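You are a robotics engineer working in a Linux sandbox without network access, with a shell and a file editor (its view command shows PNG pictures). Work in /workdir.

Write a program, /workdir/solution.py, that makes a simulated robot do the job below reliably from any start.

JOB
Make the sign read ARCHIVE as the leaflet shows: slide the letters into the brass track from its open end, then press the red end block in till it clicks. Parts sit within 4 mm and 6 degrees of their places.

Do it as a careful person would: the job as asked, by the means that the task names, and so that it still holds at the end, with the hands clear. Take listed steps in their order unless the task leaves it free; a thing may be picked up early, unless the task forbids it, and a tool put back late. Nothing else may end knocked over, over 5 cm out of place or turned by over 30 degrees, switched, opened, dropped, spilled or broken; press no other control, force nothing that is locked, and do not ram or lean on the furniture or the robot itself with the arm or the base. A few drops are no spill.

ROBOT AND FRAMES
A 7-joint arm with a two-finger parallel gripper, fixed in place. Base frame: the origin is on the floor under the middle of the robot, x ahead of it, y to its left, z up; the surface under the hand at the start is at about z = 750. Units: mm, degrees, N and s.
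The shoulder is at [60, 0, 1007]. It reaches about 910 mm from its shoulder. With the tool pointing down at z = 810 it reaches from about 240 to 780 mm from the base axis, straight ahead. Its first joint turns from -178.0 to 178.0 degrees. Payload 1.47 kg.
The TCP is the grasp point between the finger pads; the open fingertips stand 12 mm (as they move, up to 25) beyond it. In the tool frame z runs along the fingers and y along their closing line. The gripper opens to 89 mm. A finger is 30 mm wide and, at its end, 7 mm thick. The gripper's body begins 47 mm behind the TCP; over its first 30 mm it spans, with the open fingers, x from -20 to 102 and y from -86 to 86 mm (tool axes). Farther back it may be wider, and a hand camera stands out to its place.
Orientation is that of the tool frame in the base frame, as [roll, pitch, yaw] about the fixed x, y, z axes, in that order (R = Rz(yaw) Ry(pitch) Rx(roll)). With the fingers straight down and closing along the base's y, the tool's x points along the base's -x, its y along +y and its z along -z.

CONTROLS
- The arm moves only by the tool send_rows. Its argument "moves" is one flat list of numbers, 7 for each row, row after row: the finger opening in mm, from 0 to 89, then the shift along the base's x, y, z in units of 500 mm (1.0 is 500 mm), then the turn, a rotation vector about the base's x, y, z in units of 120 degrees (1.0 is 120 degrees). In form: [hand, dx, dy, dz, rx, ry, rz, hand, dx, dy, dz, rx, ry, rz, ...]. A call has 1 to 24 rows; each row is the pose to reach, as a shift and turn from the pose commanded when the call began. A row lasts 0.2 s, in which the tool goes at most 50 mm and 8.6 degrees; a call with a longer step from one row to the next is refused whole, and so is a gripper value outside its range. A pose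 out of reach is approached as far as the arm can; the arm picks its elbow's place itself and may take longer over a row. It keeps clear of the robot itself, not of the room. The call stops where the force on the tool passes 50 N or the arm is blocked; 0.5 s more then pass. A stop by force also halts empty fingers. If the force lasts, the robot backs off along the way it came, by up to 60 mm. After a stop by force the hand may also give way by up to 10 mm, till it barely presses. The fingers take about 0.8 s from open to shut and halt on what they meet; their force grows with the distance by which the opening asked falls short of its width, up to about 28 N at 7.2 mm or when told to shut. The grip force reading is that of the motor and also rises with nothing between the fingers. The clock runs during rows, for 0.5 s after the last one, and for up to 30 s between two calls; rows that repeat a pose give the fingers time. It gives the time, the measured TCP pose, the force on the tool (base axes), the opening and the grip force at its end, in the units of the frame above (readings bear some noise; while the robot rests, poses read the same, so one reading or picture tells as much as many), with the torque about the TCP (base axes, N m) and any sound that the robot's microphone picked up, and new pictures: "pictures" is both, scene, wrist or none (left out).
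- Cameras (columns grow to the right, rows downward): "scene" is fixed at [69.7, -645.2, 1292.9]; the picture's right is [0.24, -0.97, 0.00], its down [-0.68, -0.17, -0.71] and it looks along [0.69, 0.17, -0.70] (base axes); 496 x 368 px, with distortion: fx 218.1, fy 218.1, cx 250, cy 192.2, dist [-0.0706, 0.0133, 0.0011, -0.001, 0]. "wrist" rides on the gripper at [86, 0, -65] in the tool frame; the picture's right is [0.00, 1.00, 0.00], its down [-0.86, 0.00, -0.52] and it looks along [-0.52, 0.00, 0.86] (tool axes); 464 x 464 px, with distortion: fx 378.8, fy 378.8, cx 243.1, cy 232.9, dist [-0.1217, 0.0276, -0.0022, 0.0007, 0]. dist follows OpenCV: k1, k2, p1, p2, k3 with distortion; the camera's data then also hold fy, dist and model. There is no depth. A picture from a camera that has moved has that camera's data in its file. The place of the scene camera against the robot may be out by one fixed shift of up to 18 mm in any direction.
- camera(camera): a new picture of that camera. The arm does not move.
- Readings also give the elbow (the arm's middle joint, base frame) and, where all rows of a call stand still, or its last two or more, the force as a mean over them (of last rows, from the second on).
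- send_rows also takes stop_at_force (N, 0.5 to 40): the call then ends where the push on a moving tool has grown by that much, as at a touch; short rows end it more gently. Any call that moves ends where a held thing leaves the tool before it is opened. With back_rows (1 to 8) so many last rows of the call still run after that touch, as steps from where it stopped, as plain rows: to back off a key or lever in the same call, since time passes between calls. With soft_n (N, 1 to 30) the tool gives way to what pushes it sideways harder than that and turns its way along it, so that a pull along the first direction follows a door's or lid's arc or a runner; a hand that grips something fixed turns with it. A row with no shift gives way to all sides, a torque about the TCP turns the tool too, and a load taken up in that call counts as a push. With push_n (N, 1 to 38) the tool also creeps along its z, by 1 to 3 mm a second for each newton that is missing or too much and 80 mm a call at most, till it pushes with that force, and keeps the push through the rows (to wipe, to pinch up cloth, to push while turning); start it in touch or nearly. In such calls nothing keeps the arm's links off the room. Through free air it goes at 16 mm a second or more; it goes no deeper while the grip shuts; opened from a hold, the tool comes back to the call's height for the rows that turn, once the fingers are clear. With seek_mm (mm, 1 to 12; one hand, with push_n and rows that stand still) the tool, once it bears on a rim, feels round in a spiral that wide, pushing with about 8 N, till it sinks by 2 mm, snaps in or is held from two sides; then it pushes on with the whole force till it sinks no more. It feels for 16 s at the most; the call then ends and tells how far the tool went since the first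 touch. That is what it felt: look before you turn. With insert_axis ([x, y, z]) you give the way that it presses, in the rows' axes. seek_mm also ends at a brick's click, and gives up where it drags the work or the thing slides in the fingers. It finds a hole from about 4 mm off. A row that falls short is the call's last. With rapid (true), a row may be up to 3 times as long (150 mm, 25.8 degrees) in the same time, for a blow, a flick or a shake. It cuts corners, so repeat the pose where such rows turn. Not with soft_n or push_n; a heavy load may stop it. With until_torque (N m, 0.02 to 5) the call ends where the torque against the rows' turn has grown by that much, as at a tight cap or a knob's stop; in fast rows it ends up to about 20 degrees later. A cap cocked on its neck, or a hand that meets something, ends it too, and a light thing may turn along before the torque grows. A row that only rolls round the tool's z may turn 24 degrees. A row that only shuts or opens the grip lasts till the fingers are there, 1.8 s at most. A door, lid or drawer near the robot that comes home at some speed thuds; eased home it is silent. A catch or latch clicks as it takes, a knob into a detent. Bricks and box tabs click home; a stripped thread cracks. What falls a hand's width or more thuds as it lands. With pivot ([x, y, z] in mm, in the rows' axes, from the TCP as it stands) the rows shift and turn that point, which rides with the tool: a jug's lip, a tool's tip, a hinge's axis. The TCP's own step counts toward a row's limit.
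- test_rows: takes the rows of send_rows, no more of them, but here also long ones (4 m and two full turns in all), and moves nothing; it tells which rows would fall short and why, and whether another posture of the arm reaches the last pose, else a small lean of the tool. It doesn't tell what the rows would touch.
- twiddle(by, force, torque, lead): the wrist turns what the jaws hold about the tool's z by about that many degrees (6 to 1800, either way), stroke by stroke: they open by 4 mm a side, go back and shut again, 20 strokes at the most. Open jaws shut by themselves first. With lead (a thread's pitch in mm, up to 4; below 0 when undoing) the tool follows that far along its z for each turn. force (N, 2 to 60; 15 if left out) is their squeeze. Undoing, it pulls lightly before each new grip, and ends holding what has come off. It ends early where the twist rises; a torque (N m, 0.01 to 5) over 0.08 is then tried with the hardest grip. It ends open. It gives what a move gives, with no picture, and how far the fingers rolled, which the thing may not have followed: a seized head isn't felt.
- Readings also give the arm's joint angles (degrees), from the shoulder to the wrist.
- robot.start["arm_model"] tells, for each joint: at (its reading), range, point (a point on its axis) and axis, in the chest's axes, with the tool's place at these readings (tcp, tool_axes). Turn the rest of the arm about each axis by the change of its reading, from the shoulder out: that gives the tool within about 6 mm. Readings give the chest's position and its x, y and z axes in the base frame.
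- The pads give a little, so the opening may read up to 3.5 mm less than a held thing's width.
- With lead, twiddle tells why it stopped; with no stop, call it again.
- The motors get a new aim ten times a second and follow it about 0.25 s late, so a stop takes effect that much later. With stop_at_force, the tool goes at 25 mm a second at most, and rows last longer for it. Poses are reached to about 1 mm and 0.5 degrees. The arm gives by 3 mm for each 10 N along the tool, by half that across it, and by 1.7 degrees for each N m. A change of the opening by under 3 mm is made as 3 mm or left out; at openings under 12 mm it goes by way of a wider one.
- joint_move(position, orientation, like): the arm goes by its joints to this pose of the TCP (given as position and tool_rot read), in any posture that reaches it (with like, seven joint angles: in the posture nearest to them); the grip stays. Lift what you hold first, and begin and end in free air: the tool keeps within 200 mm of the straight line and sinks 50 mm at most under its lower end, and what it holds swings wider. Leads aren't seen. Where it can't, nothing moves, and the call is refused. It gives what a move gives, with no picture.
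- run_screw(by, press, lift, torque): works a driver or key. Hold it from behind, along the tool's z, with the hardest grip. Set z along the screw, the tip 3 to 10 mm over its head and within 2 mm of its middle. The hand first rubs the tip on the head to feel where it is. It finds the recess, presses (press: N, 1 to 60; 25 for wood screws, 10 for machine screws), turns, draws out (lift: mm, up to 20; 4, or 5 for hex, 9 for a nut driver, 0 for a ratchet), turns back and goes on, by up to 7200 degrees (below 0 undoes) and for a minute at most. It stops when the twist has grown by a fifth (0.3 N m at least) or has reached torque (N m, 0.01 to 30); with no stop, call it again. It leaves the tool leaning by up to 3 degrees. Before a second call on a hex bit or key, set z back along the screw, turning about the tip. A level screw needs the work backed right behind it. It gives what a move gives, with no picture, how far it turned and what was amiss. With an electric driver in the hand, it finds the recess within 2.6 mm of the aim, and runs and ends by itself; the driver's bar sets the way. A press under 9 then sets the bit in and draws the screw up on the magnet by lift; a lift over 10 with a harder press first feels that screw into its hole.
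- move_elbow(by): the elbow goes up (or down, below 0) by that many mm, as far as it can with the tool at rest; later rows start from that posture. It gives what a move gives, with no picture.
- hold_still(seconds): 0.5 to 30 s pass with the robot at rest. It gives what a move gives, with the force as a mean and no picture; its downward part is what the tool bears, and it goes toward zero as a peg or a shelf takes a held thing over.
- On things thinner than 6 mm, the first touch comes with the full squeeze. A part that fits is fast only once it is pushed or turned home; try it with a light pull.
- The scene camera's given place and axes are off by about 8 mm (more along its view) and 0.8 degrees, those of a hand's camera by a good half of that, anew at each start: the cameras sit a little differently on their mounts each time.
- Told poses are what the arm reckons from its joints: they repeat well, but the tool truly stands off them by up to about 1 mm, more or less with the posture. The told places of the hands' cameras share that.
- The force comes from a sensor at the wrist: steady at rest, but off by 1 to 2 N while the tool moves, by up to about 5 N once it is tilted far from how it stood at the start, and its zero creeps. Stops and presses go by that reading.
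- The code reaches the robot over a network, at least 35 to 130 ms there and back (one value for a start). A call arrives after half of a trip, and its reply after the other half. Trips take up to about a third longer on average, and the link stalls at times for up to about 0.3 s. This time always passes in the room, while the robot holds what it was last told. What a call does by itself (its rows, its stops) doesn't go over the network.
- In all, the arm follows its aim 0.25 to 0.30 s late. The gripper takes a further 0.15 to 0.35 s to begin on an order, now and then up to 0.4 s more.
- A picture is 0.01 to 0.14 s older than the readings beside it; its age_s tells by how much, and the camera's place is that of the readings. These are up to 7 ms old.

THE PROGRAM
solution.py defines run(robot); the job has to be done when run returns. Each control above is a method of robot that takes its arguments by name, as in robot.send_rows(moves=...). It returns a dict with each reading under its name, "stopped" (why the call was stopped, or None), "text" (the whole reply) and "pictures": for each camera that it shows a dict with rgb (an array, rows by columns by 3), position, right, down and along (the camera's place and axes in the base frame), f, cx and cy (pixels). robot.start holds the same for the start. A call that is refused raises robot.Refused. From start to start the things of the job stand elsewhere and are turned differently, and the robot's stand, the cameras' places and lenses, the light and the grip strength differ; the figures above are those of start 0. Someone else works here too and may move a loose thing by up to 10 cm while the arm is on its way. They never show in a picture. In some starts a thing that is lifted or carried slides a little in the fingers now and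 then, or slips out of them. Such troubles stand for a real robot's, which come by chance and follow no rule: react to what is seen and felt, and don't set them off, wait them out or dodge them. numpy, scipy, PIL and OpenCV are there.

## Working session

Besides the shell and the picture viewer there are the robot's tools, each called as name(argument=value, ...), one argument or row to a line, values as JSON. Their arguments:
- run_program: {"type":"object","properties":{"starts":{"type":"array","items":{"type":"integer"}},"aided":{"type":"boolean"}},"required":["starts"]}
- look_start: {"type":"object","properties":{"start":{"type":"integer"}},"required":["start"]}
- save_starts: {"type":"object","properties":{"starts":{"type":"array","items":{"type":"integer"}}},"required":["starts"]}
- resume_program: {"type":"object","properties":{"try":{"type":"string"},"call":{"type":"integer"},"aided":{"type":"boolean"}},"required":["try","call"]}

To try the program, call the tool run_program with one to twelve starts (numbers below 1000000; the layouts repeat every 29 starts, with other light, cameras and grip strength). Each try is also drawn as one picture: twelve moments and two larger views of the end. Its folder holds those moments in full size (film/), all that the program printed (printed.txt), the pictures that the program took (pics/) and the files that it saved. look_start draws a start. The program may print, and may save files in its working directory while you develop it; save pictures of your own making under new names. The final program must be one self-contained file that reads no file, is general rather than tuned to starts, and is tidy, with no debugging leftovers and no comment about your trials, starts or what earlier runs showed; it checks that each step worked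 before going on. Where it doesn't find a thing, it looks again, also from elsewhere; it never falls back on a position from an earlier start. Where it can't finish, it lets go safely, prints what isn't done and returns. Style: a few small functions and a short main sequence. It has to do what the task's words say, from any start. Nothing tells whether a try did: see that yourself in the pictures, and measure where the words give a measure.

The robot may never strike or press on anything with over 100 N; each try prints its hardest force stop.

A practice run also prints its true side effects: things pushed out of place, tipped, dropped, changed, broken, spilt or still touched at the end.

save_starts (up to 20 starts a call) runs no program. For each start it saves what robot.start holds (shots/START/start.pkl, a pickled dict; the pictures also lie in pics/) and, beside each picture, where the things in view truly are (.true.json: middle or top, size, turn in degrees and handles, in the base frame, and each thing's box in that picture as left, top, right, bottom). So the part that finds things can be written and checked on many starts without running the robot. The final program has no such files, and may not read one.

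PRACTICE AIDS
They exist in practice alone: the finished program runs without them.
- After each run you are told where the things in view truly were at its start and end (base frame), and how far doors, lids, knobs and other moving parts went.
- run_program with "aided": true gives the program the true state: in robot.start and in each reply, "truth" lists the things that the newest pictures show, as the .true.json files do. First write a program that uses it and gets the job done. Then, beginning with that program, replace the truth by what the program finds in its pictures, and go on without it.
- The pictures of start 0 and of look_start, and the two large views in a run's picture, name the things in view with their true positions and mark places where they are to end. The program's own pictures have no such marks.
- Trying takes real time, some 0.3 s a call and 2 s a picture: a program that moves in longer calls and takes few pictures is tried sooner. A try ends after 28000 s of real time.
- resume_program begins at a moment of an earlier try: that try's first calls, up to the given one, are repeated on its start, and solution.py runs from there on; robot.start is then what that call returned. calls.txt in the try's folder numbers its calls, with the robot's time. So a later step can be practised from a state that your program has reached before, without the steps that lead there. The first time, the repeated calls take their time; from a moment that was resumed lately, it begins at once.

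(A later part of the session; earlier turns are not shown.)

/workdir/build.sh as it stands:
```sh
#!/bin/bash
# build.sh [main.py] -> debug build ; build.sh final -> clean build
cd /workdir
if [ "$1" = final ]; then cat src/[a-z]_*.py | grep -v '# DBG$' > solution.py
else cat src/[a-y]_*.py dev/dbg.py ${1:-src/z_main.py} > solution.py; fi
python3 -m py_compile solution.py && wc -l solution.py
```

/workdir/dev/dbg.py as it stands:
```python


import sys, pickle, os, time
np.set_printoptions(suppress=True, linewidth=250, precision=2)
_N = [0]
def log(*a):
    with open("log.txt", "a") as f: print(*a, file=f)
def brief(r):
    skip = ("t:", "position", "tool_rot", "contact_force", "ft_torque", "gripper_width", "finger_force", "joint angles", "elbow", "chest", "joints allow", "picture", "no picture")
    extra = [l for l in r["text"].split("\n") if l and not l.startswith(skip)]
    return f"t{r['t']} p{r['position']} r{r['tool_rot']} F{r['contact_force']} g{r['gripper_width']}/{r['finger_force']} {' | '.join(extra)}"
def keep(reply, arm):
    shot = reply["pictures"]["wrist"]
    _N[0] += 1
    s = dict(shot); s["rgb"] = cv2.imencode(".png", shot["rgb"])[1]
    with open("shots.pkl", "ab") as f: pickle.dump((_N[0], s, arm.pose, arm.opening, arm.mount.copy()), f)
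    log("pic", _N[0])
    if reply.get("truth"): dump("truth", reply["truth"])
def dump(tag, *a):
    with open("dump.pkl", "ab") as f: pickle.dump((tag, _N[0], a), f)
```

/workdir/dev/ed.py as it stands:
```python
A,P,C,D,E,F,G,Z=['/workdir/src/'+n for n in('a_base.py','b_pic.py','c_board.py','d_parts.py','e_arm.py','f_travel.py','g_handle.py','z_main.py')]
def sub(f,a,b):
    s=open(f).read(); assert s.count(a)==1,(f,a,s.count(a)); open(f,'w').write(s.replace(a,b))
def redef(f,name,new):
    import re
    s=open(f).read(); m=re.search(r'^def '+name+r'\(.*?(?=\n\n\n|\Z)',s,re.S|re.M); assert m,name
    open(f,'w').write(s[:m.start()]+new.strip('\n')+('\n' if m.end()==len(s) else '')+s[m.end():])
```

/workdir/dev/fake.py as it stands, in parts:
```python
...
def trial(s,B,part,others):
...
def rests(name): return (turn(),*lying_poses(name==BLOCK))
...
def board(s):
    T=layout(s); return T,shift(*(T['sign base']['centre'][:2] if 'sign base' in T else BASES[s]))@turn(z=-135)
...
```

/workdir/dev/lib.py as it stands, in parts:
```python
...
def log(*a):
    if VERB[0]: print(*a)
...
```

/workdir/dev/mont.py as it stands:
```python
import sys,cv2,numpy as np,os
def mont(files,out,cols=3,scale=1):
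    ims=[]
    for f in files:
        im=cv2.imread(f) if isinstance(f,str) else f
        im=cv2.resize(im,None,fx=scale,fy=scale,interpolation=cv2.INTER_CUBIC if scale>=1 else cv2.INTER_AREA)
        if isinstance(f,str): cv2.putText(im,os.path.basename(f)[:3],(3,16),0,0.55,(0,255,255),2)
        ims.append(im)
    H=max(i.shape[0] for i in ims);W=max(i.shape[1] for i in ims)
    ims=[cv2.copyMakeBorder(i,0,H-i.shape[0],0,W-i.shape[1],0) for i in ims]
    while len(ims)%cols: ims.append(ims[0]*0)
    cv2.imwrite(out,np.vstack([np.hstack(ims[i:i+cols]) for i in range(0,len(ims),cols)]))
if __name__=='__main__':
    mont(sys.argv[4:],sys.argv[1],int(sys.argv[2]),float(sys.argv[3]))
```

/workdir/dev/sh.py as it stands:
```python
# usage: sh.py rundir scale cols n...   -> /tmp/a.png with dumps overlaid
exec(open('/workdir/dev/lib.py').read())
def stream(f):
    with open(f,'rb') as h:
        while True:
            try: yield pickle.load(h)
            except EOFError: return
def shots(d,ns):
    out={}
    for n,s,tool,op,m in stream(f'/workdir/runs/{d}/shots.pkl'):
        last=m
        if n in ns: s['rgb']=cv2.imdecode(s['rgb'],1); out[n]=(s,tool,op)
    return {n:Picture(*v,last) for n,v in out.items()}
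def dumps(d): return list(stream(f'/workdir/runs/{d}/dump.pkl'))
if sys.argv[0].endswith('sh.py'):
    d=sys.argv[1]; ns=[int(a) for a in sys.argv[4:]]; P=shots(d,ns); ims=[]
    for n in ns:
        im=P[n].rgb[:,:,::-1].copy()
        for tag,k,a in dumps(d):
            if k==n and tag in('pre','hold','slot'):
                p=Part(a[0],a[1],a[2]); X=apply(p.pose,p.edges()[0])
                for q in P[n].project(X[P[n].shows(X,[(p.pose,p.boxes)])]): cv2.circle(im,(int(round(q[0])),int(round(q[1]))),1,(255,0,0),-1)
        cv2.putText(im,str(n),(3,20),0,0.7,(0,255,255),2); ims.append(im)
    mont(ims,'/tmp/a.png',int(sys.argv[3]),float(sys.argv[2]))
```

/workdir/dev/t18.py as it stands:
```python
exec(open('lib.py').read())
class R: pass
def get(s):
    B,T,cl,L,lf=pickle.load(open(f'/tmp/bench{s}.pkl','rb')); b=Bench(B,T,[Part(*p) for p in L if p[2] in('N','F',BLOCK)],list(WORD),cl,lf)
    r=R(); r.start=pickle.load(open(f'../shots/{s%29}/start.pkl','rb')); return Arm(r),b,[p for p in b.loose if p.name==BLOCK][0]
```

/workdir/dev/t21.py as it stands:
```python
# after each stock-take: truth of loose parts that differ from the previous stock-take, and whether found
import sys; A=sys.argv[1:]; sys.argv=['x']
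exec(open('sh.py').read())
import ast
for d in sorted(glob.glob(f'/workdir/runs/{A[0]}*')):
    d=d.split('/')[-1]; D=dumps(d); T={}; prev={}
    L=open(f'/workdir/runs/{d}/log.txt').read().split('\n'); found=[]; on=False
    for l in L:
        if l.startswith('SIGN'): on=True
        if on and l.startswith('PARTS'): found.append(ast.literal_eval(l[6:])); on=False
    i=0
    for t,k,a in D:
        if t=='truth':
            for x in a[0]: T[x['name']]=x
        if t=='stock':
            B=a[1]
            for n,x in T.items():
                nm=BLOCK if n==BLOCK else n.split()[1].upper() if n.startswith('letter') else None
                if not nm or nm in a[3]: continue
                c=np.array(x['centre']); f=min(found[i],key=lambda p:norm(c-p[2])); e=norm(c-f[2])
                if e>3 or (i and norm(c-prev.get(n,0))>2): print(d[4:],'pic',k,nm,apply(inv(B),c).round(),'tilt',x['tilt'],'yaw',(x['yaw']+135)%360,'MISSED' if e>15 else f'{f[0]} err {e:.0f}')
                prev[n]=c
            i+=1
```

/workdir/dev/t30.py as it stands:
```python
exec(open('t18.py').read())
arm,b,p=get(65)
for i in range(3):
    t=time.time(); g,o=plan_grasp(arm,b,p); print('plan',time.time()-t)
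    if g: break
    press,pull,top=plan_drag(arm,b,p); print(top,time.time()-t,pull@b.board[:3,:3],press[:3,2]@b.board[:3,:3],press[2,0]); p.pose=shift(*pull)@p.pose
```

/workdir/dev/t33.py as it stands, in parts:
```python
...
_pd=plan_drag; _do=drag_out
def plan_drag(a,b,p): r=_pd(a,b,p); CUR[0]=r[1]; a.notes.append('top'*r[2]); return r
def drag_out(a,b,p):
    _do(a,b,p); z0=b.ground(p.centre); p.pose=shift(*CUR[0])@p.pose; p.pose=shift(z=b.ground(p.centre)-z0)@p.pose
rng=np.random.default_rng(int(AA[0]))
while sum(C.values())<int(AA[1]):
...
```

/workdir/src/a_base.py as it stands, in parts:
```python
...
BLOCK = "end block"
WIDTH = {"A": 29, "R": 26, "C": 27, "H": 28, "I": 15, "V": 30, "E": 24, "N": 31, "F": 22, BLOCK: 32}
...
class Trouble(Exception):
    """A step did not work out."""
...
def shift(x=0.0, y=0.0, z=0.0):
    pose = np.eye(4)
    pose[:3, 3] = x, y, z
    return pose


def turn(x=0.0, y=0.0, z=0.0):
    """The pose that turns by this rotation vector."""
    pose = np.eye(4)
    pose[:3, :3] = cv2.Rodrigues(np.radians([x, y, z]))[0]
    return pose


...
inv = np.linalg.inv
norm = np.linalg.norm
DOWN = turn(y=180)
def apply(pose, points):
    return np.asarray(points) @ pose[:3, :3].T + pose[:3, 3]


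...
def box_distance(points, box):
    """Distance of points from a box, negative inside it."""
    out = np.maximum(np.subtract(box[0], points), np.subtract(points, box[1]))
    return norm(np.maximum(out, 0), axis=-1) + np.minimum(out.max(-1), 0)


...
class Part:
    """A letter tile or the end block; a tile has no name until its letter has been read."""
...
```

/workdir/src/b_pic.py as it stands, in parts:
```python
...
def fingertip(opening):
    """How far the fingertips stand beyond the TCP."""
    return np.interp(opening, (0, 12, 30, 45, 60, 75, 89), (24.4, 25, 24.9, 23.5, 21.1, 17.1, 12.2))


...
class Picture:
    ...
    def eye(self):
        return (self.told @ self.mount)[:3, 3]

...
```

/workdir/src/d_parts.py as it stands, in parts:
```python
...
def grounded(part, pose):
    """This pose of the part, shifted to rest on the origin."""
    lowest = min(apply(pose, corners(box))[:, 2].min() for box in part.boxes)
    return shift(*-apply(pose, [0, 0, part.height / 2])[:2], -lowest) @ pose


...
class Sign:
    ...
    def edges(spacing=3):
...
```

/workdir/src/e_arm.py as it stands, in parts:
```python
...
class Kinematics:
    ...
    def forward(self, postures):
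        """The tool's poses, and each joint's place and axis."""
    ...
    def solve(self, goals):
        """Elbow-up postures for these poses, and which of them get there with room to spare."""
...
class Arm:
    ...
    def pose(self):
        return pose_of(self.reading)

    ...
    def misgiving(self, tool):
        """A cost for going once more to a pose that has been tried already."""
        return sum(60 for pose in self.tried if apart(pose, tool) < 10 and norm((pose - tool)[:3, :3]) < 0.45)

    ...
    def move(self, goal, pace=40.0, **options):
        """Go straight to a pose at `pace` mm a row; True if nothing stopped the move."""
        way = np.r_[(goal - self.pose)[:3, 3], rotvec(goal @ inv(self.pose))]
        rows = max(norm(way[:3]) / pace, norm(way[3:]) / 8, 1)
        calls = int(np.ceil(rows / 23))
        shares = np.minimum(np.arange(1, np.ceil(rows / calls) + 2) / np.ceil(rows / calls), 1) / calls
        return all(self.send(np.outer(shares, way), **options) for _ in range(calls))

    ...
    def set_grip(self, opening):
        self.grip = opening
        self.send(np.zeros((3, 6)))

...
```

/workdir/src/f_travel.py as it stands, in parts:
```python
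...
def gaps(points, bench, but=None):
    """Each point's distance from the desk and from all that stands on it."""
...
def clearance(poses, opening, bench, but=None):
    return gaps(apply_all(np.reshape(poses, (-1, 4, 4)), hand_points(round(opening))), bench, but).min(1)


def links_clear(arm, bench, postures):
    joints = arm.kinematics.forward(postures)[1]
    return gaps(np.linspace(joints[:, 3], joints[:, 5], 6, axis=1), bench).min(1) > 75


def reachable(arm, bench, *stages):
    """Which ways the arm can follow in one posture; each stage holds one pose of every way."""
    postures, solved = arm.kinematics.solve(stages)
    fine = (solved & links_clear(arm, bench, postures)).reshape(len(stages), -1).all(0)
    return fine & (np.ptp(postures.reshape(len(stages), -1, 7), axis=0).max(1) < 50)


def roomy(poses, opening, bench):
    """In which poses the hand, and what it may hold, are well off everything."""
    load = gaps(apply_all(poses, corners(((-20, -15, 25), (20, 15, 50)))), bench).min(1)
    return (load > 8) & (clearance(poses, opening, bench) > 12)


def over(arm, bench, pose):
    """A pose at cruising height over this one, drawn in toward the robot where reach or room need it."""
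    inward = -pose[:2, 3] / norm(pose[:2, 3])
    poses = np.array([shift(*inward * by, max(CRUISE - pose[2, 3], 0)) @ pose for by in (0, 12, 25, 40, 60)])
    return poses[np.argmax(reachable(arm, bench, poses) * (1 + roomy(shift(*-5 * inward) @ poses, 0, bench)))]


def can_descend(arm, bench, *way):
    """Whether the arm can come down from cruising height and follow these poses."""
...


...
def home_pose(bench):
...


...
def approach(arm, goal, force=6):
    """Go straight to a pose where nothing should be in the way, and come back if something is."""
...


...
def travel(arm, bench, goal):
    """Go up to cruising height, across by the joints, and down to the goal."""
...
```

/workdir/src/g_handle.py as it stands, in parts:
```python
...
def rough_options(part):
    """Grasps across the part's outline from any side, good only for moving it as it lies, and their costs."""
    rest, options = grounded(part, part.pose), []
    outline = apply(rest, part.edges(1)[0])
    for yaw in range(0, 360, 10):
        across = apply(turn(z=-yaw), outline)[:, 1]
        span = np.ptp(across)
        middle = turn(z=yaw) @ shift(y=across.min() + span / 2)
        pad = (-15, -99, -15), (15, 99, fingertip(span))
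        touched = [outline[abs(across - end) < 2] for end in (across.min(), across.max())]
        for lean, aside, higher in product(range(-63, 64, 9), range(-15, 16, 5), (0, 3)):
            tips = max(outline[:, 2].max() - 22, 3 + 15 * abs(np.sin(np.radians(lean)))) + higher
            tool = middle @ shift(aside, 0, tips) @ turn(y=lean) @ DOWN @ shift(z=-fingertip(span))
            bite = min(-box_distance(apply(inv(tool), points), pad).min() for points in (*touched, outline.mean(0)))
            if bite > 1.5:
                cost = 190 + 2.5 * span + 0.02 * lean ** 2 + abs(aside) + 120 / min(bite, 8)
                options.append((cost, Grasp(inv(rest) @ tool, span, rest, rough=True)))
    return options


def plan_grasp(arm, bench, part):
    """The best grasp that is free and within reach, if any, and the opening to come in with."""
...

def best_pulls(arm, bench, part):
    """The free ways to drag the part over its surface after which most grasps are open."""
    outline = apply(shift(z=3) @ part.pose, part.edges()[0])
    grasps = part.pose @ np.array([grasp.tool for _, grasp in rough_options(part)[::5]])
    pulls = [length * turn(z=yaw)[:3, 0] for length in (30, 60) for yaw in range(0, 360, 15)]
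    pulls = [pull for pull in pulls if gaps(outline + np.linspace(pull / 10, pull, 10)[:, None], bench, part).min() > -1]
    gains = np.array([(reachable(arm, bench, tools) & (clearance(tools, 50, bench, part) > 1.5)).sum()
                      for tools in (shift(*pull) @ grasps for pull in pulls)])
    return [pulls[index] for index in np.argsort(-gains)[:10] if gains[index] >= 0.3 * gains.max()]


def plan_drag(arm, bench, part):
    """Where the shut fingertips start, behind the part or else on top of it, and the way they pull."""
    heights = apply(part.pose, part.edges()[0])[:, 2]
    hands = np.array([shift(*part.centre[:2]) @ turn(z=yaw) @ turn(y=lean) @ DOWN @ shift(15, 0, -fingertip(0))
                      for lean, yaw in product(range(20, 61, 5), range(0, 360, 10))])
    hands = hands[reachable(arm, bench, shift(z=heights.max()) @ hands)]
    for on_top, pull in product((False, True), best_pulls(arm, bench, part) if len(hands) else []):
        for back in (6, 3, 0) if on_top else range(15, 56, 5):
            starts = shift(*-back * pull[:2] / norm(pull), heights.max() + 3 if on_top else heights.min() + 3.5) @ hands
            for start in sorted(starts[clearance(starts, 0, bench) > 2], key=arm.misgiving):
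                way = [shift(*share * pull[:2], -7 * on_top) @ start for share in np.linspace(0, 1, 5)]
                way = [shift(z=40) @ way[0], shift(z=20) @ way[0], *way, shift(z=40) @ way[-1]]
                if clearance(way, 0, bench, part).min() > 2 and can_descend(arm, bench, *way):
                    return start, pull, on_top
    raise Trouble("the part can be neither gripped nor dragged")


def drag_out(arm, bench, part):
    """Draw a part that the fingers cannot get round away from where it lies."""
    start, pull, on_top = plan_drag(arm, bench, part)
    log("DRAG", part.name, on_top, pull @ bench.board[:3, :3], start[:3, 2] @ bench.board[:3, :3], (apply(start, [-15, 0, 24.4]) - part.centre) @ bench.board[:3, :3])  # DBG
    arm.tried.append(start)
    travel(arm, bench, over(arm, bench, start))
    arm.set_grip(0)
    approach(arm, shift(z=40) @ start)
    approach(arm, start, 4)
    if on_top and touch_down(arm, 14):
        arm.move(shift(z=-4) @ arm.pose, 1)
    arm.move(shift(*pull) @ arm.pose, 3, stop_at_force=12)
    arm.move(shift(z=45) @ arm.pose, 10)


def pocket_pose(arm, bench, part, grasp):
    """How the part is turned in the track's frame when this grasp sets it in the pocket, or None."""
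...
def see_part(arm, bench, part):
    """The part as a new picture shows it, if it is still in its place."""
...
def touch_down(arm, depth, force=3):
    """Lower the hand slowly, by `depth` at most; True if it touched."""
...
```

run_program(
  starts=[25,9],
  aided=true,
)

```text
start 25: the program ran to its end; ended at 692 s after 348 calls; force stops 0; side effects: none; picture: runs/023_start25/film.png
truly, at the start (base frame, mm): letter a tile middle [571.0, -517.0, 782.0], turned 102.0 degrees; letter r tile middle [244.0, -533.0, 763.0], turned -60.0 degrees; letter c tile middle [418.0, -380.0, 770.0], turned -10.0 degrees; letter h tile middle [240.0, -697.0, 770.0], turned -149.0 degrees; letter i tile middle [499.0, -548.0, 782.0], turned -135.0 degrees; letter v tile middle [593.0, -237.0, 782.0], turned 90.0 degrees; letter e tile middle [622.0, -319.0, 782.0], turned 10.0 degrees; end block middle [349.0, -634.0, 770.0], turned -129.0 degrees; sign base middle [469.0, -440.0, 785.0], turned -135.0 degrees; sign parts board middle [506.0, -477.0, 764.0], turned -135.0 degrees; letter n tile middle [615.0, -431.0, 782.0], turned -135.0 degrees
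truly, at the end (base frame, mm): letter r tile middle [244.0, -533.0, 763.0], turned -60.0 degrees; letter h tile middle [240.0, -697.0, 770.0], turned -149.0 degrees; letter v tile middle [593.0, -237.0, 782.0], turned 90.0 degrees; letter e tile middle [622.0, -319.0, 782.0], turned 10.0 degrees; end block middle [376.0, -663.0, 770.0], turned -135.0 degrees; letter f tile middle [442.0, -605.0, 782.0], turned -135.0 degrees; sign base middle [469.0, -440.0, 785.0], turned -135.0 degrees; sign parts board middle [506.0, -477.0, 764.0], turned -135.0 degrees; white-clipped folder middle [300.0, -913.0, 763.0], turned -138.0 degrees; white-clipped folder cover middle [287.0, -918.0, 766.0], turned to -0.0 degrees (shut 0.0, open 182.0); manila folder cover middle [269.0, -919.0, 759.0], turned to -0.0 degrees (shut 0.0, open 182.0); sign leaflet middle [669.0, -640.0, 883.0], turned -134.0 degrees; navy folder middle [264.0, -934.0, 752.0], turned -137.0 degrees; navy folder cover middle [252.0, -941.0, 754.0], turned to -0.0 degrees (shut 0.0, open 182.0); document envelope middle [644.0, -903.0, 935.0], turned -133.0 degrees; document envelope middle [661.0, -919.0, 930.0], turned -133.0 degrees
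truly, parts that move: stationery drawer slides from 0 (shut) to 270 (open) mm: 0 at the start, 0 to 0 on the way, 0 at the end; white-clipped folder cover turns from 0 (shut) to 182 (open) degrees: -0 at the start, -0 to -0 on the way, -0 at the end; manila folder cover turns from 0 (shut) to 182 (open) degrees: -0 at the start, -0 to -0 on the way, -0 at the end; navy folder cover turns from 0 (shut) to 182 (open) degrees: -0 at the start, -0 to -0 on the way, -0 at the end

start 9: the program ran to its end; ended at 604 s after 326 calls; force stops 0; side effects: none; picture: runs/023_start9/film.png
truly, at the start (base frame, mm): letter a tile middle [499.0, -516.0, 782.0], turned 6.0 degrees; letter r tile middle [291.0, -600.0, 782.0], turned -65.0 degrees; letter c tile middle [359.0, -397.0, 758.0], turned 34.0 degrees; letter h tile middle [255.0, -631.0, 782.0], turned 6.0 degrees; letter i tile middle [447.0, -541.0, 783.0], turned -28.0 degrees; letter v tile middle [505.0, -267.0, 770.0], turned -4.0 degrees; letter e tile middle [692.0, -266.0, 770.0], turned 129.0 degrees; end block middle [340.0, -673.0, 770.0], turned 34.0 degrees
truly, at the end (base frame, mm): letter a tile middle [499.0, -516.0, 782.0], turned 6.0 degrees; letter r tile middle [292.0, -600.0, 782.0], turned -65.0 degrees; letter c tile middle [359.0, -397.0, 758.0], turned 34.0 degrees; letter h tile middle [255.0, -631.0, 782.0], turned 6.0 degrees; letter v tile middle [505.0, -267.0, 770.0], turned -4.0 degrees; letter e tile middle [692.0, -266.0, 770.0], turned 129.0 degrees; end block middle [330.0, -685.0, 770.0], turned 26.0 degrees; letter f tile middle [407.0, -640.0, 782.0], turned -135.0 degrees; sign base middle [434.0, -476.0, 785.0], turned -135.0 degrees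; sign parts board middle [470.0, -513.0, 764.0], turned -135.0 degrees; sign leaflet middle [627.0, -687.0, 883.0], turned -136.0 degrees; letter n tile middle [580.0, -467.0, 782.0], turned -135.0 degrees; white-clipped folder middle [248.0, -948.0, 763.0], turned -143.0 degrees; white-clipped folder cover middle [235.0, -952.0, 766.0], turned to -0.0 degrees (shut 0.0, open 182.0); manila folder cover middle [216.0, -952.0, 759.0], turned to -0.0 degrees (shut 0.0, open 182.0); navy folder middle [210.0, -966.0, 752.0], turned -142.0 degrees
truly, parts that move: stationery drawer slides from 0 (shut) to 270 (open) mm: 0 at the start, 0 to 0 on the way, 0 at the end; white-clipped folder cover turns from 0 (shut) to 182 (open) degrees: -0 at the start, -0 to -0 on the way, -0 at the end; manila folder cover turns from 0 (shut) to 182 (open) degrees: -0 at the start, -0 to -0 on the way, -0 at the end; navy folder cover turns from 0 (shut) to 182 (open) degrees: -0 at the start, -0 to -0 on the way, -0 at the end
```

```bash
cd /workdir/runs; grep -h ^EXP 023*/log.txt
```

```text
EXP deep 4 back 0 lean 25 pull/wrist 33 pull/part [-8.  5. 28.] touch -4.9 F 6.0 1.1 moved [-1. -0.] turn 3.0
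EXP deep 8 back 3 lean 25 pull/wrist 73 pull/part [22.  4. 19.] touch -4.9 F 9.3 2.3 moved [ 0. -0.] turn 0.0
EXP deep 4 back 6 lean 25 pull/wrist 69 pull/part [29.  1.  7.] touch -5.2 F 6.0 4.3 moved [ 9. -0.] turn 13.0
EXP deep 8 back 0 lean 45 pull/wrist 345 pull/part [-26.   3.  15.] touch -5.1 F 12.2 2.0 moved [5. 0.] turn 4.0
EXP deep 4 back 3 lean 25 pull/wrist 253 pull/part [-16.  -5. -25.] touch -6.1 F 6.4 5.6 moved [25. -0.] turn 1.0
EXP deep 8 back 6 lean 25 pull/wrist 133 pull/part [29. -2. -8.] touch -5.7 F 9.6 9.9 moved [11.  4.] turn 92.0
EXP deep 4 back 0 lean 50 pull/wrist 348 pull/part [-13. -13.  23.] touch -14.2 F 1.8 1.5 moved [-9. 15.] turn 92.0
EXP deep 8 back 3 lean 45 pull/wrist 17 pull/part [-12.   6.  27.] touch -4.8 F 10.4 2.2 moved [-1.  3.] turn 8.0
EXP deep 4 back 6 lean 45 pull/wrist 310 pull/part [-30.   1.  -1.] touch -5.1 F 7.2 3.6 moved [ 9. -1.] turn 7.0
EXP deep 8 back 0 lean 45 pull/wrist 340 pull/part [-18.   6.  24.] touch -10.4 F 7.5 2.6 moved [-6. -8.] turn 2.0
EXP deep 4 back 3 lean 45 pull/wrist 85 pull/part [22.  3. 20.] touch -4.9 F 7.6 3.7 moved [-2.  0.] turn 0.0
EXP deep 8 back 6 lean 50 pull/wrist 39 pull/part [21.  3. 21.] touch -5.9 F 11.1 3.4 moved [-1.  0.] turn 1.0
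EXP deep 4 back 0 lean 25 pull/wrist 51 pull/part [-29.  -2.  -8.] touch -3.9 F 4.6 5.7 moved [6. 6.] turn 15.0
EXP deep 8 back 3 lean 50 pull/wrist 274 pull/part [ 26.  -3. -15.] touch -5.5 F 7.3 4.7 moved [27.  2.] turn 1.0
EXP deep 4 back 6 lean 25 pull/wrist 61 pull/part [-30.   0.   1.] touch -4.2 F 4.7 1.3 moved [ 4. -0.] turn 1.0
EXP deep 8 back 0 lean 45 pull/wrist 184 pull/part [ 7.  6. 29.] touch -6.8 F 6.1 -1.2 moved [-0.  0.] turn 4.0
EXP deep 4 back 3 lean 50 pull/wrist 147 pull/part [-19.   5.  23.] touch -4.4 F 5.2 -0.4 moved [0. 0.] turn 0.0
EXP deep 8 back 6 lean 45 pull/wrist 184 pull/part [-6.  6. 29.] touch -3.8 F 10.4 -0.1 moved [-0. -0.] turn 0.0
EXP deep 4 back 0 lean 25 pull/wrist 132 pull/part [-20.   5.  22.] touch -7.8 F 1.4 -0.5 moved [0. 0.] turn 0.0
EXP deep 8 back 3 lean 25 pull/wrist 108 pull/part [-17.   5.  24.] touch -4.1 F 8.3 0.2 moved [-0. -0.] turn 0.0
EXP deep 4 back 6 lean 25 pull/wrist 55 pull/part [-30.   1.   3.] touch -4.7 F 4.1 3.4 moved [3. 3.] turn 12.0
EXP the arm has no clear way
EXP deep 4 back 3 lean 25 pull/wrist 42 pull/part [-25.  -3. -17.] touch -8.6 F 4.0 4.8 moved [28.  1.] turn 1.0
EXP deep 8 back 6 lean 50 pull/wrist 129 pull/part [-8.  6. 28.] touch -3.4 F 10.4 -1.3 moved [32. 14.] turn 23.0
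```

```bash
cd /workdir/dev; cat > t37.py <<'E'
exec(open('lib.py').read())
for f in sorted(glob.glob('/workdir/runs/0[12]*/log.txt')):
    L=open(f).read().split('\n')
    for i,l in enumerate(L):
        m=re.match(r'GRASP (.*) (\d+) span (\d+\.\d\d+) open (\S+) tool in part \[(.*?)\] lean \[(.*?)\]',l)
        if not m: continue
        v=np.array(m[5].split(),float); T=np.eye(4); T[:3,1],T[:3,2],T[:3,3]=v[:3],v[3:6],v[6:]; T[:3,0]=np.cross(v[:3],v[3:6])
        name=None if m[1]=='None' else m[1]; p=Part(np.eye(4),WIDTH.get(name,28),name); o=apply(inv(T),p.edges(1)[0]); span=float(m[3]); pad=(-15,-99,-15),(15,99,fingertip(span))
        b=[round(float(-box_distance(x,pad).min()),1) for x in (o[o[:,1]<o[:,1].min()+2],o[o[:,1]>o[:,1].max()-2],o.mean(0))]
        ins=o[box_distance(o,pad)<-1.5]
        nxt=next((x for x in L[i+1:] if x.startswith(('TROUBLE','PUT'))),'')
        print(f.split('/')[3],m[1],m[2],round(span),'lean',m[6].split()[0],'bite',b,'inside',len(ins),round(np.ptp(ins[:,1])) if len(ins) else 0,nxt[:50])
E
python3 t37.py
```

```text
014_start17 end block 377 39 lean 36. bite [5.8, 1.6, -2.3] inside 91 36 PUT [-0.51  0.49  3.67]
014_start35 end block 287 26 lean 18. bite [6.0, 0.4, 0.2] inside 144 24 TROUBLE end block the arm was stopped on its way
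014_start35 end block 256 18 lean 0. bite [14.7, 14.2, 4.4] inside 222 18 PUT [ 0.47 -0.42 -0.1 ]
014_start49 end block 299 36 lean 0. bite [7.8, 5.6, 5.2] inside 189 35 PUT [ 0.12 -0.92  0.58]
019_start5 R 264 18 lean 0. bite [11.6, 12.0, 2.1] inside 160 18 PUT [-0.04 -0.42  0.04]
020_start66 end block 319 38 lean 27. bite [1.9, 7.5, -0.6] inside 151 35 PUT [-0.3  -0.54  0.27]
020_start76 end block 373 38 lean 27. bite [5.1, 8.9, 2.3] inside 138 37 PUT [-0.08 -0.69 -0.36]
021_start36 end block 409 33 lean 45. bite [-0.4, -3.1, -1.5] inside 60 27 PUT [ 0.18 -0.46  0.69]
022_start36 end block 345 29 lean 45. bite [-3.9, 0.8, 2.1] inside 125 23 PUT [-0.22  0.13 -0.04]
022_start65 end block 396 39 lean 45. bite [-4.9, -1.2, -10.1] inside 39 22 TROUBLE end block the fingers missed the part
022_start65 end block 481 38 lean 45. bite [-3.3, -1.7, -10.1] inside 27 19 TROUBLE end block the fingers missed the part
022_start65 end block 523 35 lean 45. bite [-0.9, -3.5, -10.6] inside 20 12 TROUBLE end block the fingers missed the part
```

```bash
cd /workdir/dev; cat > /tmp/e7.py <<'E'
exec(open('/workdir/dev/ed.py').read())
sub(G,'''            if bite > 1.5:
                cost = 190 + 2.5 * span + 0.02 * lean ** 2 + abs(aside) + 120 / min(bite, 8)
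''','''            if bite > -3.5:
                cost = 205 + 2.5 * span + 0.02 * lean ** 2 + abs(aside) + 2 * max(6 - bite, 0) ** 2
''')
redef(G,'best_pulls','''
def free_pulls(arm, bench, part):
    """The free ways to drag the part over its surface; first those that open the best grasps."""
    outline = apply(shift(z=3) @ part.pose, part.edges()[0])
    costs, grasps = map(np.array, zip(*((cost, grasp.tool) for cost, grasp in rough_options(part)[::9])))

    def gain(pull):
        tools = shift(*pull) @ part.pose @ grasps
        usable = reachable(arm, bench, tools) & (clearance(tools, 48, bench, part) > 1.5)
        return usable @ np.exp(-costs / 100), -norm(part.centre + pull)

    pulls = [length * turn(z=yaw)[:3, 0] for length in (30, 60) for yaw in range(0, 360, 15)]
    pulls = [pull for pull in pulls if gaps(outline + np.linspace(pull / 10, pull, 10)[:, None], bench, part).min() > -1]
    return sorted(pulls, key=gain, reverse=True)
''')
redef(G,'plan_drag','''
def plan_drag(arm, bench, part):
    """Where the shut fingers start, how far they sink and how they pull.

    The lower edge of their tips goes behind the part, or else behind the step of its foot.
    """
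    hands = np.array([turn(z=yaw) @ turn(y=lean) @ DOWN @ shift(15, 0, -fingertip(0))
                      for lean, yaw in product(range(20, 61, 5), range(0, 360, 10))])
    hands = hands[reachable(arm, bench, shift(*part.centre) @ hands)]
    heights = apply(part.pose, part.edges()[0])[:, 2]
    for pull in free_pulls(arm, bench, part) if len(hands) else []:
        edges = [(part.centre - back * pull / norm(pull), heights.min() + 3.5, 0) for back in range(15, 56, 5)]
        if pull @ part.pose[:3, 2] < -0.45 * norm(pull):
            edges.append((part.centre + 6 * part.pose[:3, 2], heights.max() + 3, 8))
        for spot, height, sink in edges:
            starts = shift(*spot[:2], height) @ hands
            for start in starts[clearance(starts, 0, bench) > 2]:
                way = [shift(*share * pull[:2], -0.8 * sink) @ start for share in np.linspace(0, 1, 5)]
                way = [shift(z=40) @ start, shift(z=20) @ start, *way, shift(z=45) @ way[-1]]
                if not arm.misgiving(start) and clearance(way, 0, bench, part).min() > 1 and can_descend(arm, bench, *way):
                    return start, sink, pull
    raise Trouble("the part can be neither gripped nor dragged")
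''')
redef(G,'drag_out','''
def drag_out(arm, bench, part):
    """Draw a part that the fingers cannot get round away from where it lies."""
    start, sink, pull = plan_drag(arm, bench, part)
    log("DRAG", part.name, sink, pull @ bench.board[:3, :3], start[:3, 2] @ bench.board[:3, :3], (apply(start, [-15, 0, 24.4]) - part.centre) @ bench.board[:3, :3])  # DBG
    arm.tried.append(start)
    travel(arm, bench, over(arm, bench, start))
    arm.set_grip(0)
    approach(arm, shift(z=40) @ start)
    see_part(arm, bench, part)
    approach(arm, start, 4)
    if sink and touch_down(arm, sink + 4):
        arm.move(shift(z=-4) @ arm.pose, 1)
    arm.move(shift(*pull) @ arm.pose, 3, stop_at_force=12)
    arm.move(shift(z=45) @ arm.pose, 10)
''')
sub(G,"    approach(arm, shift(z=40) @ start)\n    see_part(arm, bench, part)\n","    approach(arm, shift(z=40) @ start)\n")
E
python3 /tmp/e7.py; python3 t30.py; sed 's/get(65)/get(36)/' t30.py > /tmp/t.py; python3 /tmp/t.py
```

```text
plan 3.7132463455200195Traceback (most recent call last):
  File "/workdir/dev/t30.py", line 6, in <module>
    press,pull,top=plan_drag(arm,b,p); print(top,time.time()-t,pull@b.board[:3,:3],press[:3,2]@b.board[:3,:3],press[2,0]); p.pose=shift(*pull)@p.pose
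                                                               ~~~~^~~~~~~~~~~~~~~
ValueError: matmul: Input operand 0 does not have enough dimensions (has 0, gufunc core with signature (n?,k),(k,m?)->(n?,m?) requires 1)
Traceback (most recent call last):
  File "/tmp/t.py", line 1, in <module>
    exec(open('t18.py').read())
    ~~~~^^^^^^^^^^^^^^^^^^^^^^^
  File "<string>", line 1, in <module>
  File "<string>", line 4, in <module>
ModuleNotFoundError: No module named 'mont'
```

```bash
cd /workdir/dev; cat > t30.py <<'E'
exec(open('t18.py').read())
for s in (65,36):
  arm,b,p=get(s)
  for i in range(3):
    t=time.time(); g,o=plan_grasp(arm,b,p)
    if g: break
    press,sink,pull=plan_drag(arm,b,p); print(sink,round(time.time()-t),pull@b.board[:3,:3],press[:3,2]@b.board[:3,:3]); p.pose=shift(*pull)@p.pose
E
python3 t30.py 2>&1 | tail -8
```

```text
8 12 [ 57.94 -15.59   0.  ] [ 0.06  0.7  -0.71]
GRASP end block 362 span 38.7883311669412 open 60.7883311669412 tool in part [ 0.71 -0.15 -0.69 -0.43 -0.87 -0.25  4.52 22.78  9.39] lean [ 36.  36. 101.]
8 12 [60.    0.03  0.  ] [ 0.18  0.68 -0.71]
GRASP end block 382 span 38.741058900097244 open 60.741058900097244 tool in part [ 0.71 -0.15 -0.69 -0.51 -0.78 -0.36  6.35 22.65 11.52] lean [ 45.  45. 101.]
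```

```bash
cd /workdir; ./build.sh dev/x6.py
```

```text
1644 solution.py
```

run_program(
  starts=[65,7,94,123],
  aided=true,
)

```text
start 65: the program ran to its end; ended at 408 s after 215 calls; force stops 0; side effects: none; picture: runs/024_start65/film.png
truly, at the start (base frame, mm): letter a tile middle [349.0, -526.0, 782.0], turned 101.0 degrees; letter r tile middle [76.0, -568.0, 763.0], turned 138.0 degrees; letter c tile middle [397.0, -322.0, 782.0], turned -172.0 degrees; letter h tile middle [134.0, -619.0, 782.0], turned 179.0 degrees; letter i tile middle [312.0, -609.0, 782.0], turned -69.0 degrees; letter v tile middle [206.0, -424.0, 765.0], turned -35.0 degrees; letter e tile middle [495.0, -372.0, 782.0], turned 35.0 degrees; end block middle [229.0, -814.0, 758.0], turned 155.0 degrees; sign base middle [257.0, -511.0, 785.0], turned -135.0 degrees
truly, at the end (base frame, mm): letter a tile middle [349.0, -526.0, 782.0], turned 101.0 degrees; letter r tile middle [76.0, -568.0, 763.0], turned 138.0 degrees; letter c tile middle [397.0, -322.0, 782.0], turned -172.0 degrees; letter h tile middle [134.0, -619.0, 782.0], turned 179.0 degrees; letter i tile middle [312.0, -609.0, 782.0], turned -69.0 degrees; letter v tile middle [206.0, -424.0, 765.0], turned -35.0 degrees; letter e tile middle [495.0, -372.0, 782.0], turned 35.0 degrees; end block middle [-38.0, -648.0, 762.0], turned 80.0 degrees; letter f tile middle [230.0, -675.0, 782.0], turned -135.0 degrees; manila folder cover middle [39.0, -987.0, 759.0], turned to -0.0 degrees (shut 0.0, open 182.0); white-clipped folder middle [72.0, -983.0, 763.0], turned -143.0 degrees; white-clipped folder cover middle [58.0, -987.0, 766.0], turned to -0.0 degrees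 (shut 0.0, open 182.0); navy folder cover middle [21.0, -1008.0, 754.0], turned to -0.0 degrees (shut 0.0, open 182.0); sign base middle [257.0, -511.0, 785.0], turned -135.0 degrees; sign parts board middle [294.0, -548.0, 764.0], turned -135.0 degrees
truly, parts that move: white-clipped folder cover turns from 0 (shut) to 182 (open) degrees: -0 at the start, -0 to -0 on the way, -0 at the end; manila folder cover turns from 0 (shut) to 182 (open) degrees: -0 at the start, -0 to -0 on the way, -0 at the end; navy folder cover turns from 0 (shut) to 182 (open) degrees: -0 at the start, -0 to -0 on the way, -0 at the end
end block: the part had to be dragged into the open; looking again

start 7: the program ran to its end; ended at 411 s after 223 calls; force stops 0; side effects: none; picture: runs/024_start7/film.png
truly, at the start (base frame, mm): letter a tile middle [349.0, -526.0, 782.0], turned 101.0 degrees; letter r tile middle [76.0, -568.0, 763.0], turned 138.0 degrees; letter c tile middle [397.0, -322.0, 782.0], turned -172.0 degrees; letter h tile middle [134.0, -619.0, 782.0], turned 179.0 degrees; letter i tile middle [312.0, -609.0, 782.0], turned -69.0 degrees; letter v tile middle [206.0, -424.0, 765.0], turned -35.0 degrees; letter e tile middle [495.0, -372.0, 782.0], turned 35.0 degrees; sign base middle [257.0, -511.0, 785.0], turned -135.0 degrees; sign parts board middle [294.0, -548.0, 764.0], turned -135.0 degrees; letter n tile middle [403.0, -502.0, 782.0], turned -135.0 degrees; letter f tile middle [230.0, -675.0, 782.0], turned -135.0 degrees
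truly, at the end (base frame, mm): letter a tile middle [349.0, -526.0, 782.0], turned 101.0 degrees; letter r tile middle [76.0, -568.0, 763.0], turned 138.0 degrees; letter c tile middle [397.0, -322.0, 782.0], turned -172.0 degrees; letter h tile middle [134.0, -619.0, 782.0], turned 179.0 degrees; letter i tile middle [312.0, -609.0, 782.0], turned -69.0 degrees; letter v tile middle [206.0, -424.0, 765.0], turned -35.0 degrees; letter e tile middle [495.0, -372.0, 782.0], turned 35.0 degrees; end block middle [-38.0, -647.0, 762.0], turned 80.0 degrees; letter f tile middle [230.0, -675.0, 782.0], turned -135.0 degrees; white-clipped folder middle [72.0, -983.0, 763.0], turned -143.0 degrees; sign base middle [257.0, -511.0, 785.0], turned -135.0 degrees; sign parts board middle [294.0, -548.0, 764.0], turned -135.0 degrees
truly, parts that move: white-clipped folder cover turns from 0 (shut) to 182 (open) degrees: -0 at the start, -0 to -0 on the way, -0 at the end; navy folder cover turns from 0 (shut) to 182 (open) degrees: -0 at the start, -0 to -0 on the way, -0 at the end; manila folder cover turns from 0 (shut) to 182 (open) degrees: -0 at the start, -0 to -0 on the way, -0 at the end
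end block: the part had to be dragged into the open; looking again

start 94: the program ran to its end; ended at 517 s after 264 calls; force stops 0; side effects: none; picture: runs/024_start94/film.png
truly, at the start (base frame, mm): letter a tile middle [349.0, -526.0, 782.0], turned 101.0 degrees; letter r tile middle [76.0, -568.0, 763.0], turned 138.0 degrees; letter c tile middle [397.0, -322.0, 782.0], turned -172.0 degrees; letter h tile middle [134.0, -619.0, 782.0], turned 179.0 degrees; letter i tile middle [312.0, -609.0, 782.0], turned -69.0 degrees; letter v tile middle [206.0, -424.0, 765.0], turned -35.0 degrees; letter e tile middle [495.0, -372.0, 782.0], turned 35.0 degrees; end block middle [229.0, -814.0, 758.0], turned 155.0 degrees; sign base middle [257.0, -511.0, 785.0], turned -135.0 degrees; letter n tile middle [403.0, -502.0, 782.0], turned -135.0 degrees; sign parts board middle [294.0, -548.0, 764.0], turned -135.0 degrees; letter f tile middle [230.0, -675.0, 782.0], turned -135.0 degrees; sign leaflet middle [458.0, -705.0, 883.0], turned -134.0 degrees; index card middle [622.0, -311.0, 751.0], turned -132.0 degrees
truly, at the end (base frame, mm): letter a tile middle [349.0, -526.0, 782.0], turned 101.0 degrees; letter c tile middle [397.0, -322.0, 782.0], turned -172.0 degrees; letter i tile middle [312.0, -609.0, 782.0], turned -69.0 degrees; letter v tile middle [206.0, -424.0, 765.0], turned -35.0 degrees; letter e tile middle [495.0, -372.0, 782.0], turned 35.0 degrees; letter f tile middle [230.0, -675.0, 782.0], turned -135.0 degrees; sign leaflet middle [458.0, -705.0, 883.0], turned -134.0 degrees; sign parts board middle [294.0, -548.0, 764.0], turned -135.0 degrees; sign base middle [257.0, -511.0, 785.0], turned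 -135.0 degrees; white-clipped folder middle [72.0, -983.0, 763.0], turned -143.0 degrees; white-clipped folder cover middle [58.0, -987.0, 766.0], turned to -0.0 degrees (shut 0.0, open 182.0); magazine file middle [461.0, -1001.0, 942.0], turned -133.0 degrees; manila folder cover middle [39.0, -987.0, 759.0], turned to -0.0 degrees (shut 0.0, open 182.0); letter n tile middle [403.0, -502.0, 782.0], turned -135.0 degrees; navy folder cover middle [21.0, -1008.0, 754.0], turned to -0.0 degrees (shut 0.0, open 182.0); artificial plant middle [326.0, -1166.0, 847.0], turned -115.0 degrees
truly, parts that move: white-clipped folder cover turns from 0 (shut) to 182 (open) degrees: -0 at the start, -0 to -0 on the way, -0 at the end; manila folder cover turns from 0 (shut) to 182 (open) degrees: -0 at the start, -0 to -0 on the way, -0 at the end; navy folder cover turns from 0 (shut) to 182 (open) degrees: -0 at the start, -0 to -0 on the way, -0 at the end
end block: the part had to be dragged into the open; looking again
end block: stopped in row 5: the held thing left the tool; looking again

start 123: the program ran to its end; ended at 419 s after 219 calls; force stops 0; side effects: none; picture: runs/024_start123/film.png
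truly, at the start (base frame, mm): letter a tile middle [349.0, -526.0, 782.0], turned 101.0 degrees; letter r tile middle [76.0, -568.0, 763.0], turned 138.0 degrees; letter c tile middle [397.0, -322.0, 782.0], turned -172.0 degrees; letter h tile middle [134.0, -619.0, 782.0], turned 179.0 degrees; letter i tile middle [312.0, -609.0, 782.0], turned -69.0 degrees; letter v tile middle [206.0, -424.0, 765.0], turned -35.0 degrees; letter e tile middle [495.0, -372.0, 782.0], turned 35.0 degrees; sign base middle [257.0, -511.0, 785.0], turned -135.0 degrees; sign parts board middle [294.0, -548.0, 764.0], turned -135.0 degrees; letter f tile middle [230.0, -675.0, 782.0], turned -135.0 degrees; letter n tile middle [403.0, -502.0, 782.0], turned -135.0 degrees
truly, at the end (base frame, mm): letter a tile middle [349.0, -526.0, 782.0], turned 101.0 degrees; letter r tile middle [76.0, -568.0, 763.0], turned 138.0 degrees; letter c tile middle [397.0, -322.0, 782.0], turned -172.0 degrees; letter h tile middle [134.0, -619.0, 782.0], turned 179.0 degrees; letter i tile middle [312.0, -609.0, 782.0], turned -69.0 degrees; letter v tile middle [206.0, -424.0, 765.0], turned -35.0 degrees; letter e tile middle [495.0, -372.0, 782.0], turned 35.0 degrees; end block middle [-37.0, -647.0, 762.0], turned 81.0 degrees; letter f tile middle [230.0, -675.0, 782.0], turned -135.0 degrees; white-clipped folder middle [72.0, -983.0, 763.0], turned -143.0 degrees; white-clipped folder cover middle [58.0, -987.0, 766.0], turned to -0.0 degrees (shut 0.0, open 182.0); sign base middle [257.0, -511.0, 785.0], turned -135.0 degrees; sign parts board middle [294.0, -548.0, 764.0], turned -135.0 degrees
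truly, parts that move: white-clipped folder cover turns from 0 (shut) to 182 (open) degrees: -0 at the start, -0 to -0 on the way, -0 at the end; navy folder cover turns from 0 (shut) to 182 (open) degrees: -0 at the start, -0 to -0 on the way, -0 at the end; manila folder cover turns from 0 (shut) to 182 (open) degrees: -0 at the start, -0 to -0 on the way, -0 at the end
end block: the part had to be dragged into the open; looking again
```

```bash
cd /workdir/runs; for d in 024*; do echo $d; grep "DRAG\|GRASP\|TROUBLE" $d/log.txt | sed 's/tool in part.*lean/lean/; s/\(\.[0-9]\)[0-9]\{5,\}/\1/g' | cut -c1-130 | uniq; done; cd ../dev; python3 t21.py 024 | head -20
```

```text
024_start123
DRAG end block 8 [ 57.96 -15.51   0.  ] [ 0.06  0.7  -0.71] [-5.52 -2.04 14.12]
TROUBLE end block the part had to be dragged into the open
GRASP end block 374 span 38.3 open 60.3 lean [ 36.  36. 102.]
GRASP end block 196 span 32 open 54 lean [11. 66. 24.]
024_start65
DRAG end block 8 [ 57.94 -15.59   0.  ] [ 0.06  0.7  -0.71] [-5.51 -2.   14.48]
TROUBLE end block the part had to be dragged into the open
GRASP end block 365 span 38.5 open 60.5 lean [ 36.  36. 102.]
GRASP end block 195 span 32 open 54 lean [11. 66. 24.]
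024_start7
DRAG end block 8 [ 57.94 -15.58   0.  ] [ 0.18  0.68 -0.71] [-5.52 -2.02 14.41]
TROUBLE end block the part had to be dragged into the open
GRASP end block 374 span 38.6 open 52.6 lean [ 36.  36. 101.]
GRASP end block 197 span 32 open 54 lean [12. 66. 24.]
024_start94
DRAG end block 8 [ 57.96 -15.53   0.  ] [ 0.06  0.7  -0.71] [-5.52 -2.04 14.06]
TROUBLE end block the part had to be dragged into the open
GRASP end block 379 span 38.6 open 60.6 lean [ 45.  45. 101.]
GRASP end block 197 span 32 open 54 lean [13. 66. 24.]
TROUBLE end block stopped in row 5: the held thing left the tool
start123 pic 63 end block [288. 180. 758.] tilt 102 yaw 290.0 end block err 1
start65 pic 63 end block [287. 179. 758.] tilt 102 yaw 290.0 end block err 1
start7 pic 66 end block [286. 183. 758.] tilt 102 yaw 292.0 end block err 2
start94 pic 62 end block [288. 179. 758.] tilt 102 yaw 290.0 end block err 1
start94 pic 97 R [134. -88. 763.] tilt 90 yaw 282.0 R err 1
start94 pic 97 end block [161. -89. 762.] tilt 0 yaw 144.0 end block err 1
```

```bash
cd /workdir/dev; cp -r ../src /tmp/src_024; grep -B6 -A3 "^EXP the arm" ../runs/023_start9/log.txt | cut -c1-170; cat > t38.py <<'E'
import sys; sys.argv=['x','1','0']
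exec(open('t33.py').read())
_tr=travel
def travel(arm,b,goal):
    try: _tr(arm,b,goal)
    except Trouble:
        o=over(arm,b,goal); q,ok=arm.kinematics.solve([o,goal,home_pose(b)])
        print('FAIL from',apply(inv(b.board),arm.pose[:3,3]),arm.posture,'to',apply(inv(b.board),o[:3,3]),q[0],ok,'roomy',roomy(np.array([arm.pose,o]),arm.opening,b),'open',arm.opening,'links',links_clear(arm,b,np.array([arm.posture,q[0]])))
        for a in (arm.posture,q[2]):
            Q=np.linspace(a,q[0],30); P=arm.kinematics.forward(Q)[0]; print(roomy(P,arm.opening,b)*1,links_clear(arm,b,Q).all(),clearance(P,arm.opening,b)[-4:])
        raise
n=0
for lf in (-30,-10,10,30):
  for x,y,yaw in ((274,193,98),(270,196,95),(277,190,102)):
    T,B=board(4); LF[0]=lf; p=Part(np.eye(4),32,BLOCK); c=apply(B,[x,y,0]); p.pose=shift(*c[:2],750)@turn(z=yaw)@grounded(p,rests(BLOCK)[2])
    print(lf,trial(4,B,p,[]))
E
python3 t38.py
```

```text
send [ 0.4 -0.1 -9.4 -0.2  0.  -0.1] 3 {'stop_at_force': 6} t505.9 p[348.8, -619.7, 885.4] r[-179.9, 7.3, 89.2] F[-0.1, 0.0, 0.0] g88.7/0.1 
pic 60
lean 122 119
cand [195.  72. 770.] end block 32 up [ 0.01  0.98 -0.21] fit [0.73 0.65 0.75] 122 3 pale 0.37 
EXP deep 4 back 6 lean 25 pull/wrist 55 pull/part [-30.   1.   3.] touch -4.7 F 4.1 3.4 moved [3. 3.] turn 12.0
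send [ 0.   0.   9.6 -0.   0.  -0. ] 2 {} t507.7 p[348.9, -619.8, 895.5] r[-180.0, 7.4, 89.2] F[0.1, -0.5, 0.2] g88.7/0.2 
EXP the arm has no clear way
swing [-66.  39.   1.  83.  -7.  33.  13.] dq 1.0 t516.3 p[349.8, -667.7, 895.1] r[-179.9, -25.0, -73.9] F[-0.3, -1.3, -0.3] g88.7/0.0 
send [0. 0. 0. 0. 0. 0.] 3 {} t518.5 p[349.8, -667.7, 895.1] r[-179.9, -25.0, -73.9] F[-0.2, -1.1, -0.2] g0.0/18.2 mean force: [-0.24, -1.21, -0.25]
send [  0.2  -0.  -82.   -0.    0.1   0.1] 18 {'stop_at_force': 4} t522.7 p[350.1, -668.0, 812.8] r[-179.9, -25.0, -73.9] F[0.0, -1.2, -0.3] g0.0/18.0 
{} 0
-30 ok3
-30 ok3
-30 ok3
-10 ok3
-10 ok3
-10 ok3
10 ok3
10 ok3
10 ok3Traceback (most recent call last):
  File "/workdir/dev/t38.py", line 16, in <module>
    print(lf,trial(4,B,p,[]))
             ~~~~~^^^^^^^^^^
  File "<string>", line 45, in trial
  File "/workdir/src/g_handle.py", line 203, in pick_up
    drag_out(arm, bench, part)
    ~~~~~~~~^^^^^^^^^^^^^^^^^^
  File "<string>", line 12, in drag_out
  File "/workdir/src/g_handle.py", line 156, in drag_out
    start, sink, pull = plan_drag(arm, bench, part)
                        ~~~~~~~~~^^^^^^^^^^^^^^^^^^
  File "<string>", line 10, in plan_drag
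numpy._core._exceptions._UFuncNoLoopError: ufunc 'multiply' did not contain a loop with signature matching types (dtype('<U3'), dtype('float64')) -> None
```

```bash
cd /workdir/dev; python3 - <<'E'
s=open('t33.py').read()
s=s.replace("CUR[0]=r[1]; a.notes.append('top'*r[2])","CUR[0]=r[2]; a.notes.append('top'*bool(r[1]))")
t=open('t38.py').read(); t=t[t.index('_tr=travel'):t.index('n=0\n')]
s=s.replace("rng=np.random",t+"rng=np.random")
open('t33.py','w').write(s)
E
(timeout 1500 python3 t33.py 1 70 > /tmp/o1 2>&1 &  timeout 1500 python3 t33.py 3 70 > /tmp/o2 2>&1; wait); cat /tmp/o1 /tmp/o2 | grep -v " ok[345]"
```

```text
Still running in the background as job /tmp/bash_jobs.1000/1dda31ec55f7 (pid 7764).
```

```bash
cat /tmp/bash_jobs.1000/1dda31ec55f7/stdout | cut -c1-260
```

```text
12 end block rest 2 [251. 201.] 14 r 794 1 the part can be neither gripped nor dragged
FAIL from [ -0. -90. 905.] [-73.99   3.6    0.59 123.42  -0.04  52.99 -28.37] to [268.4  189.54 895.  ] [-86.9   67.5    6.15  40.54  31.93  38.47 -55.77] [ True  True  True] roomy [ True  True] open 89 links [ True  True]
[1 1 1 1 1 1 1 1 1 1 1 1 1 1 1 1 1 1 1 1 1 1 1 1 1 0 0 0 0 1] True [38.18 34.94 32.3  30.29]
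[1 1 1 1 1 1 1 1 1 1 1 1 1 1 1 1 1 1 1 1 1 1 1 1 1 0 0 0 0 1] True [38.18 34.94 32.3  30.29]
4 end block rest 2 [274. 193.] 98 r 852 1 the arm has no clear way
6 end block rest 2 [211. 228.] -146 r 847 3 the part can be neither gripped nor dragged
{'1 the part can be neither gripped nor dragged': 1, 'ok3': 54, 'ok4': 3, 'ok2': 6, 'ok4dragtop': 3, '1 the arm has no clear way': 1, 'ok4drag': 1, '3 the part can be neither gripped nor dragged': 1} 714
26 end block rest 2 [242. 239.] -77 r 825 2 the part can be neither gripped nor dragged
22 end block rest 2 [266. 188.] 85 r 886 3 the part can be neither gripped nor dragged
20 end block rest 2 [265. 212.] -24 r 788 1 the part can be neither gripped nor dragged
18 end block rest 2 [258. 177.] -148 r 830 1 the part can be neither gripped nor dragged
{'ok3': 56, '2 the part can be neither gripped nor dragged': 1, 'ok2': 5, '3 the part can be neither gripped nor dragged': 1, 'ok4dragtop': 3, 'ok4': 1, 'ok3dragtop': 1, '1 the part can be neither gripped nor dragged': 2} 742
```

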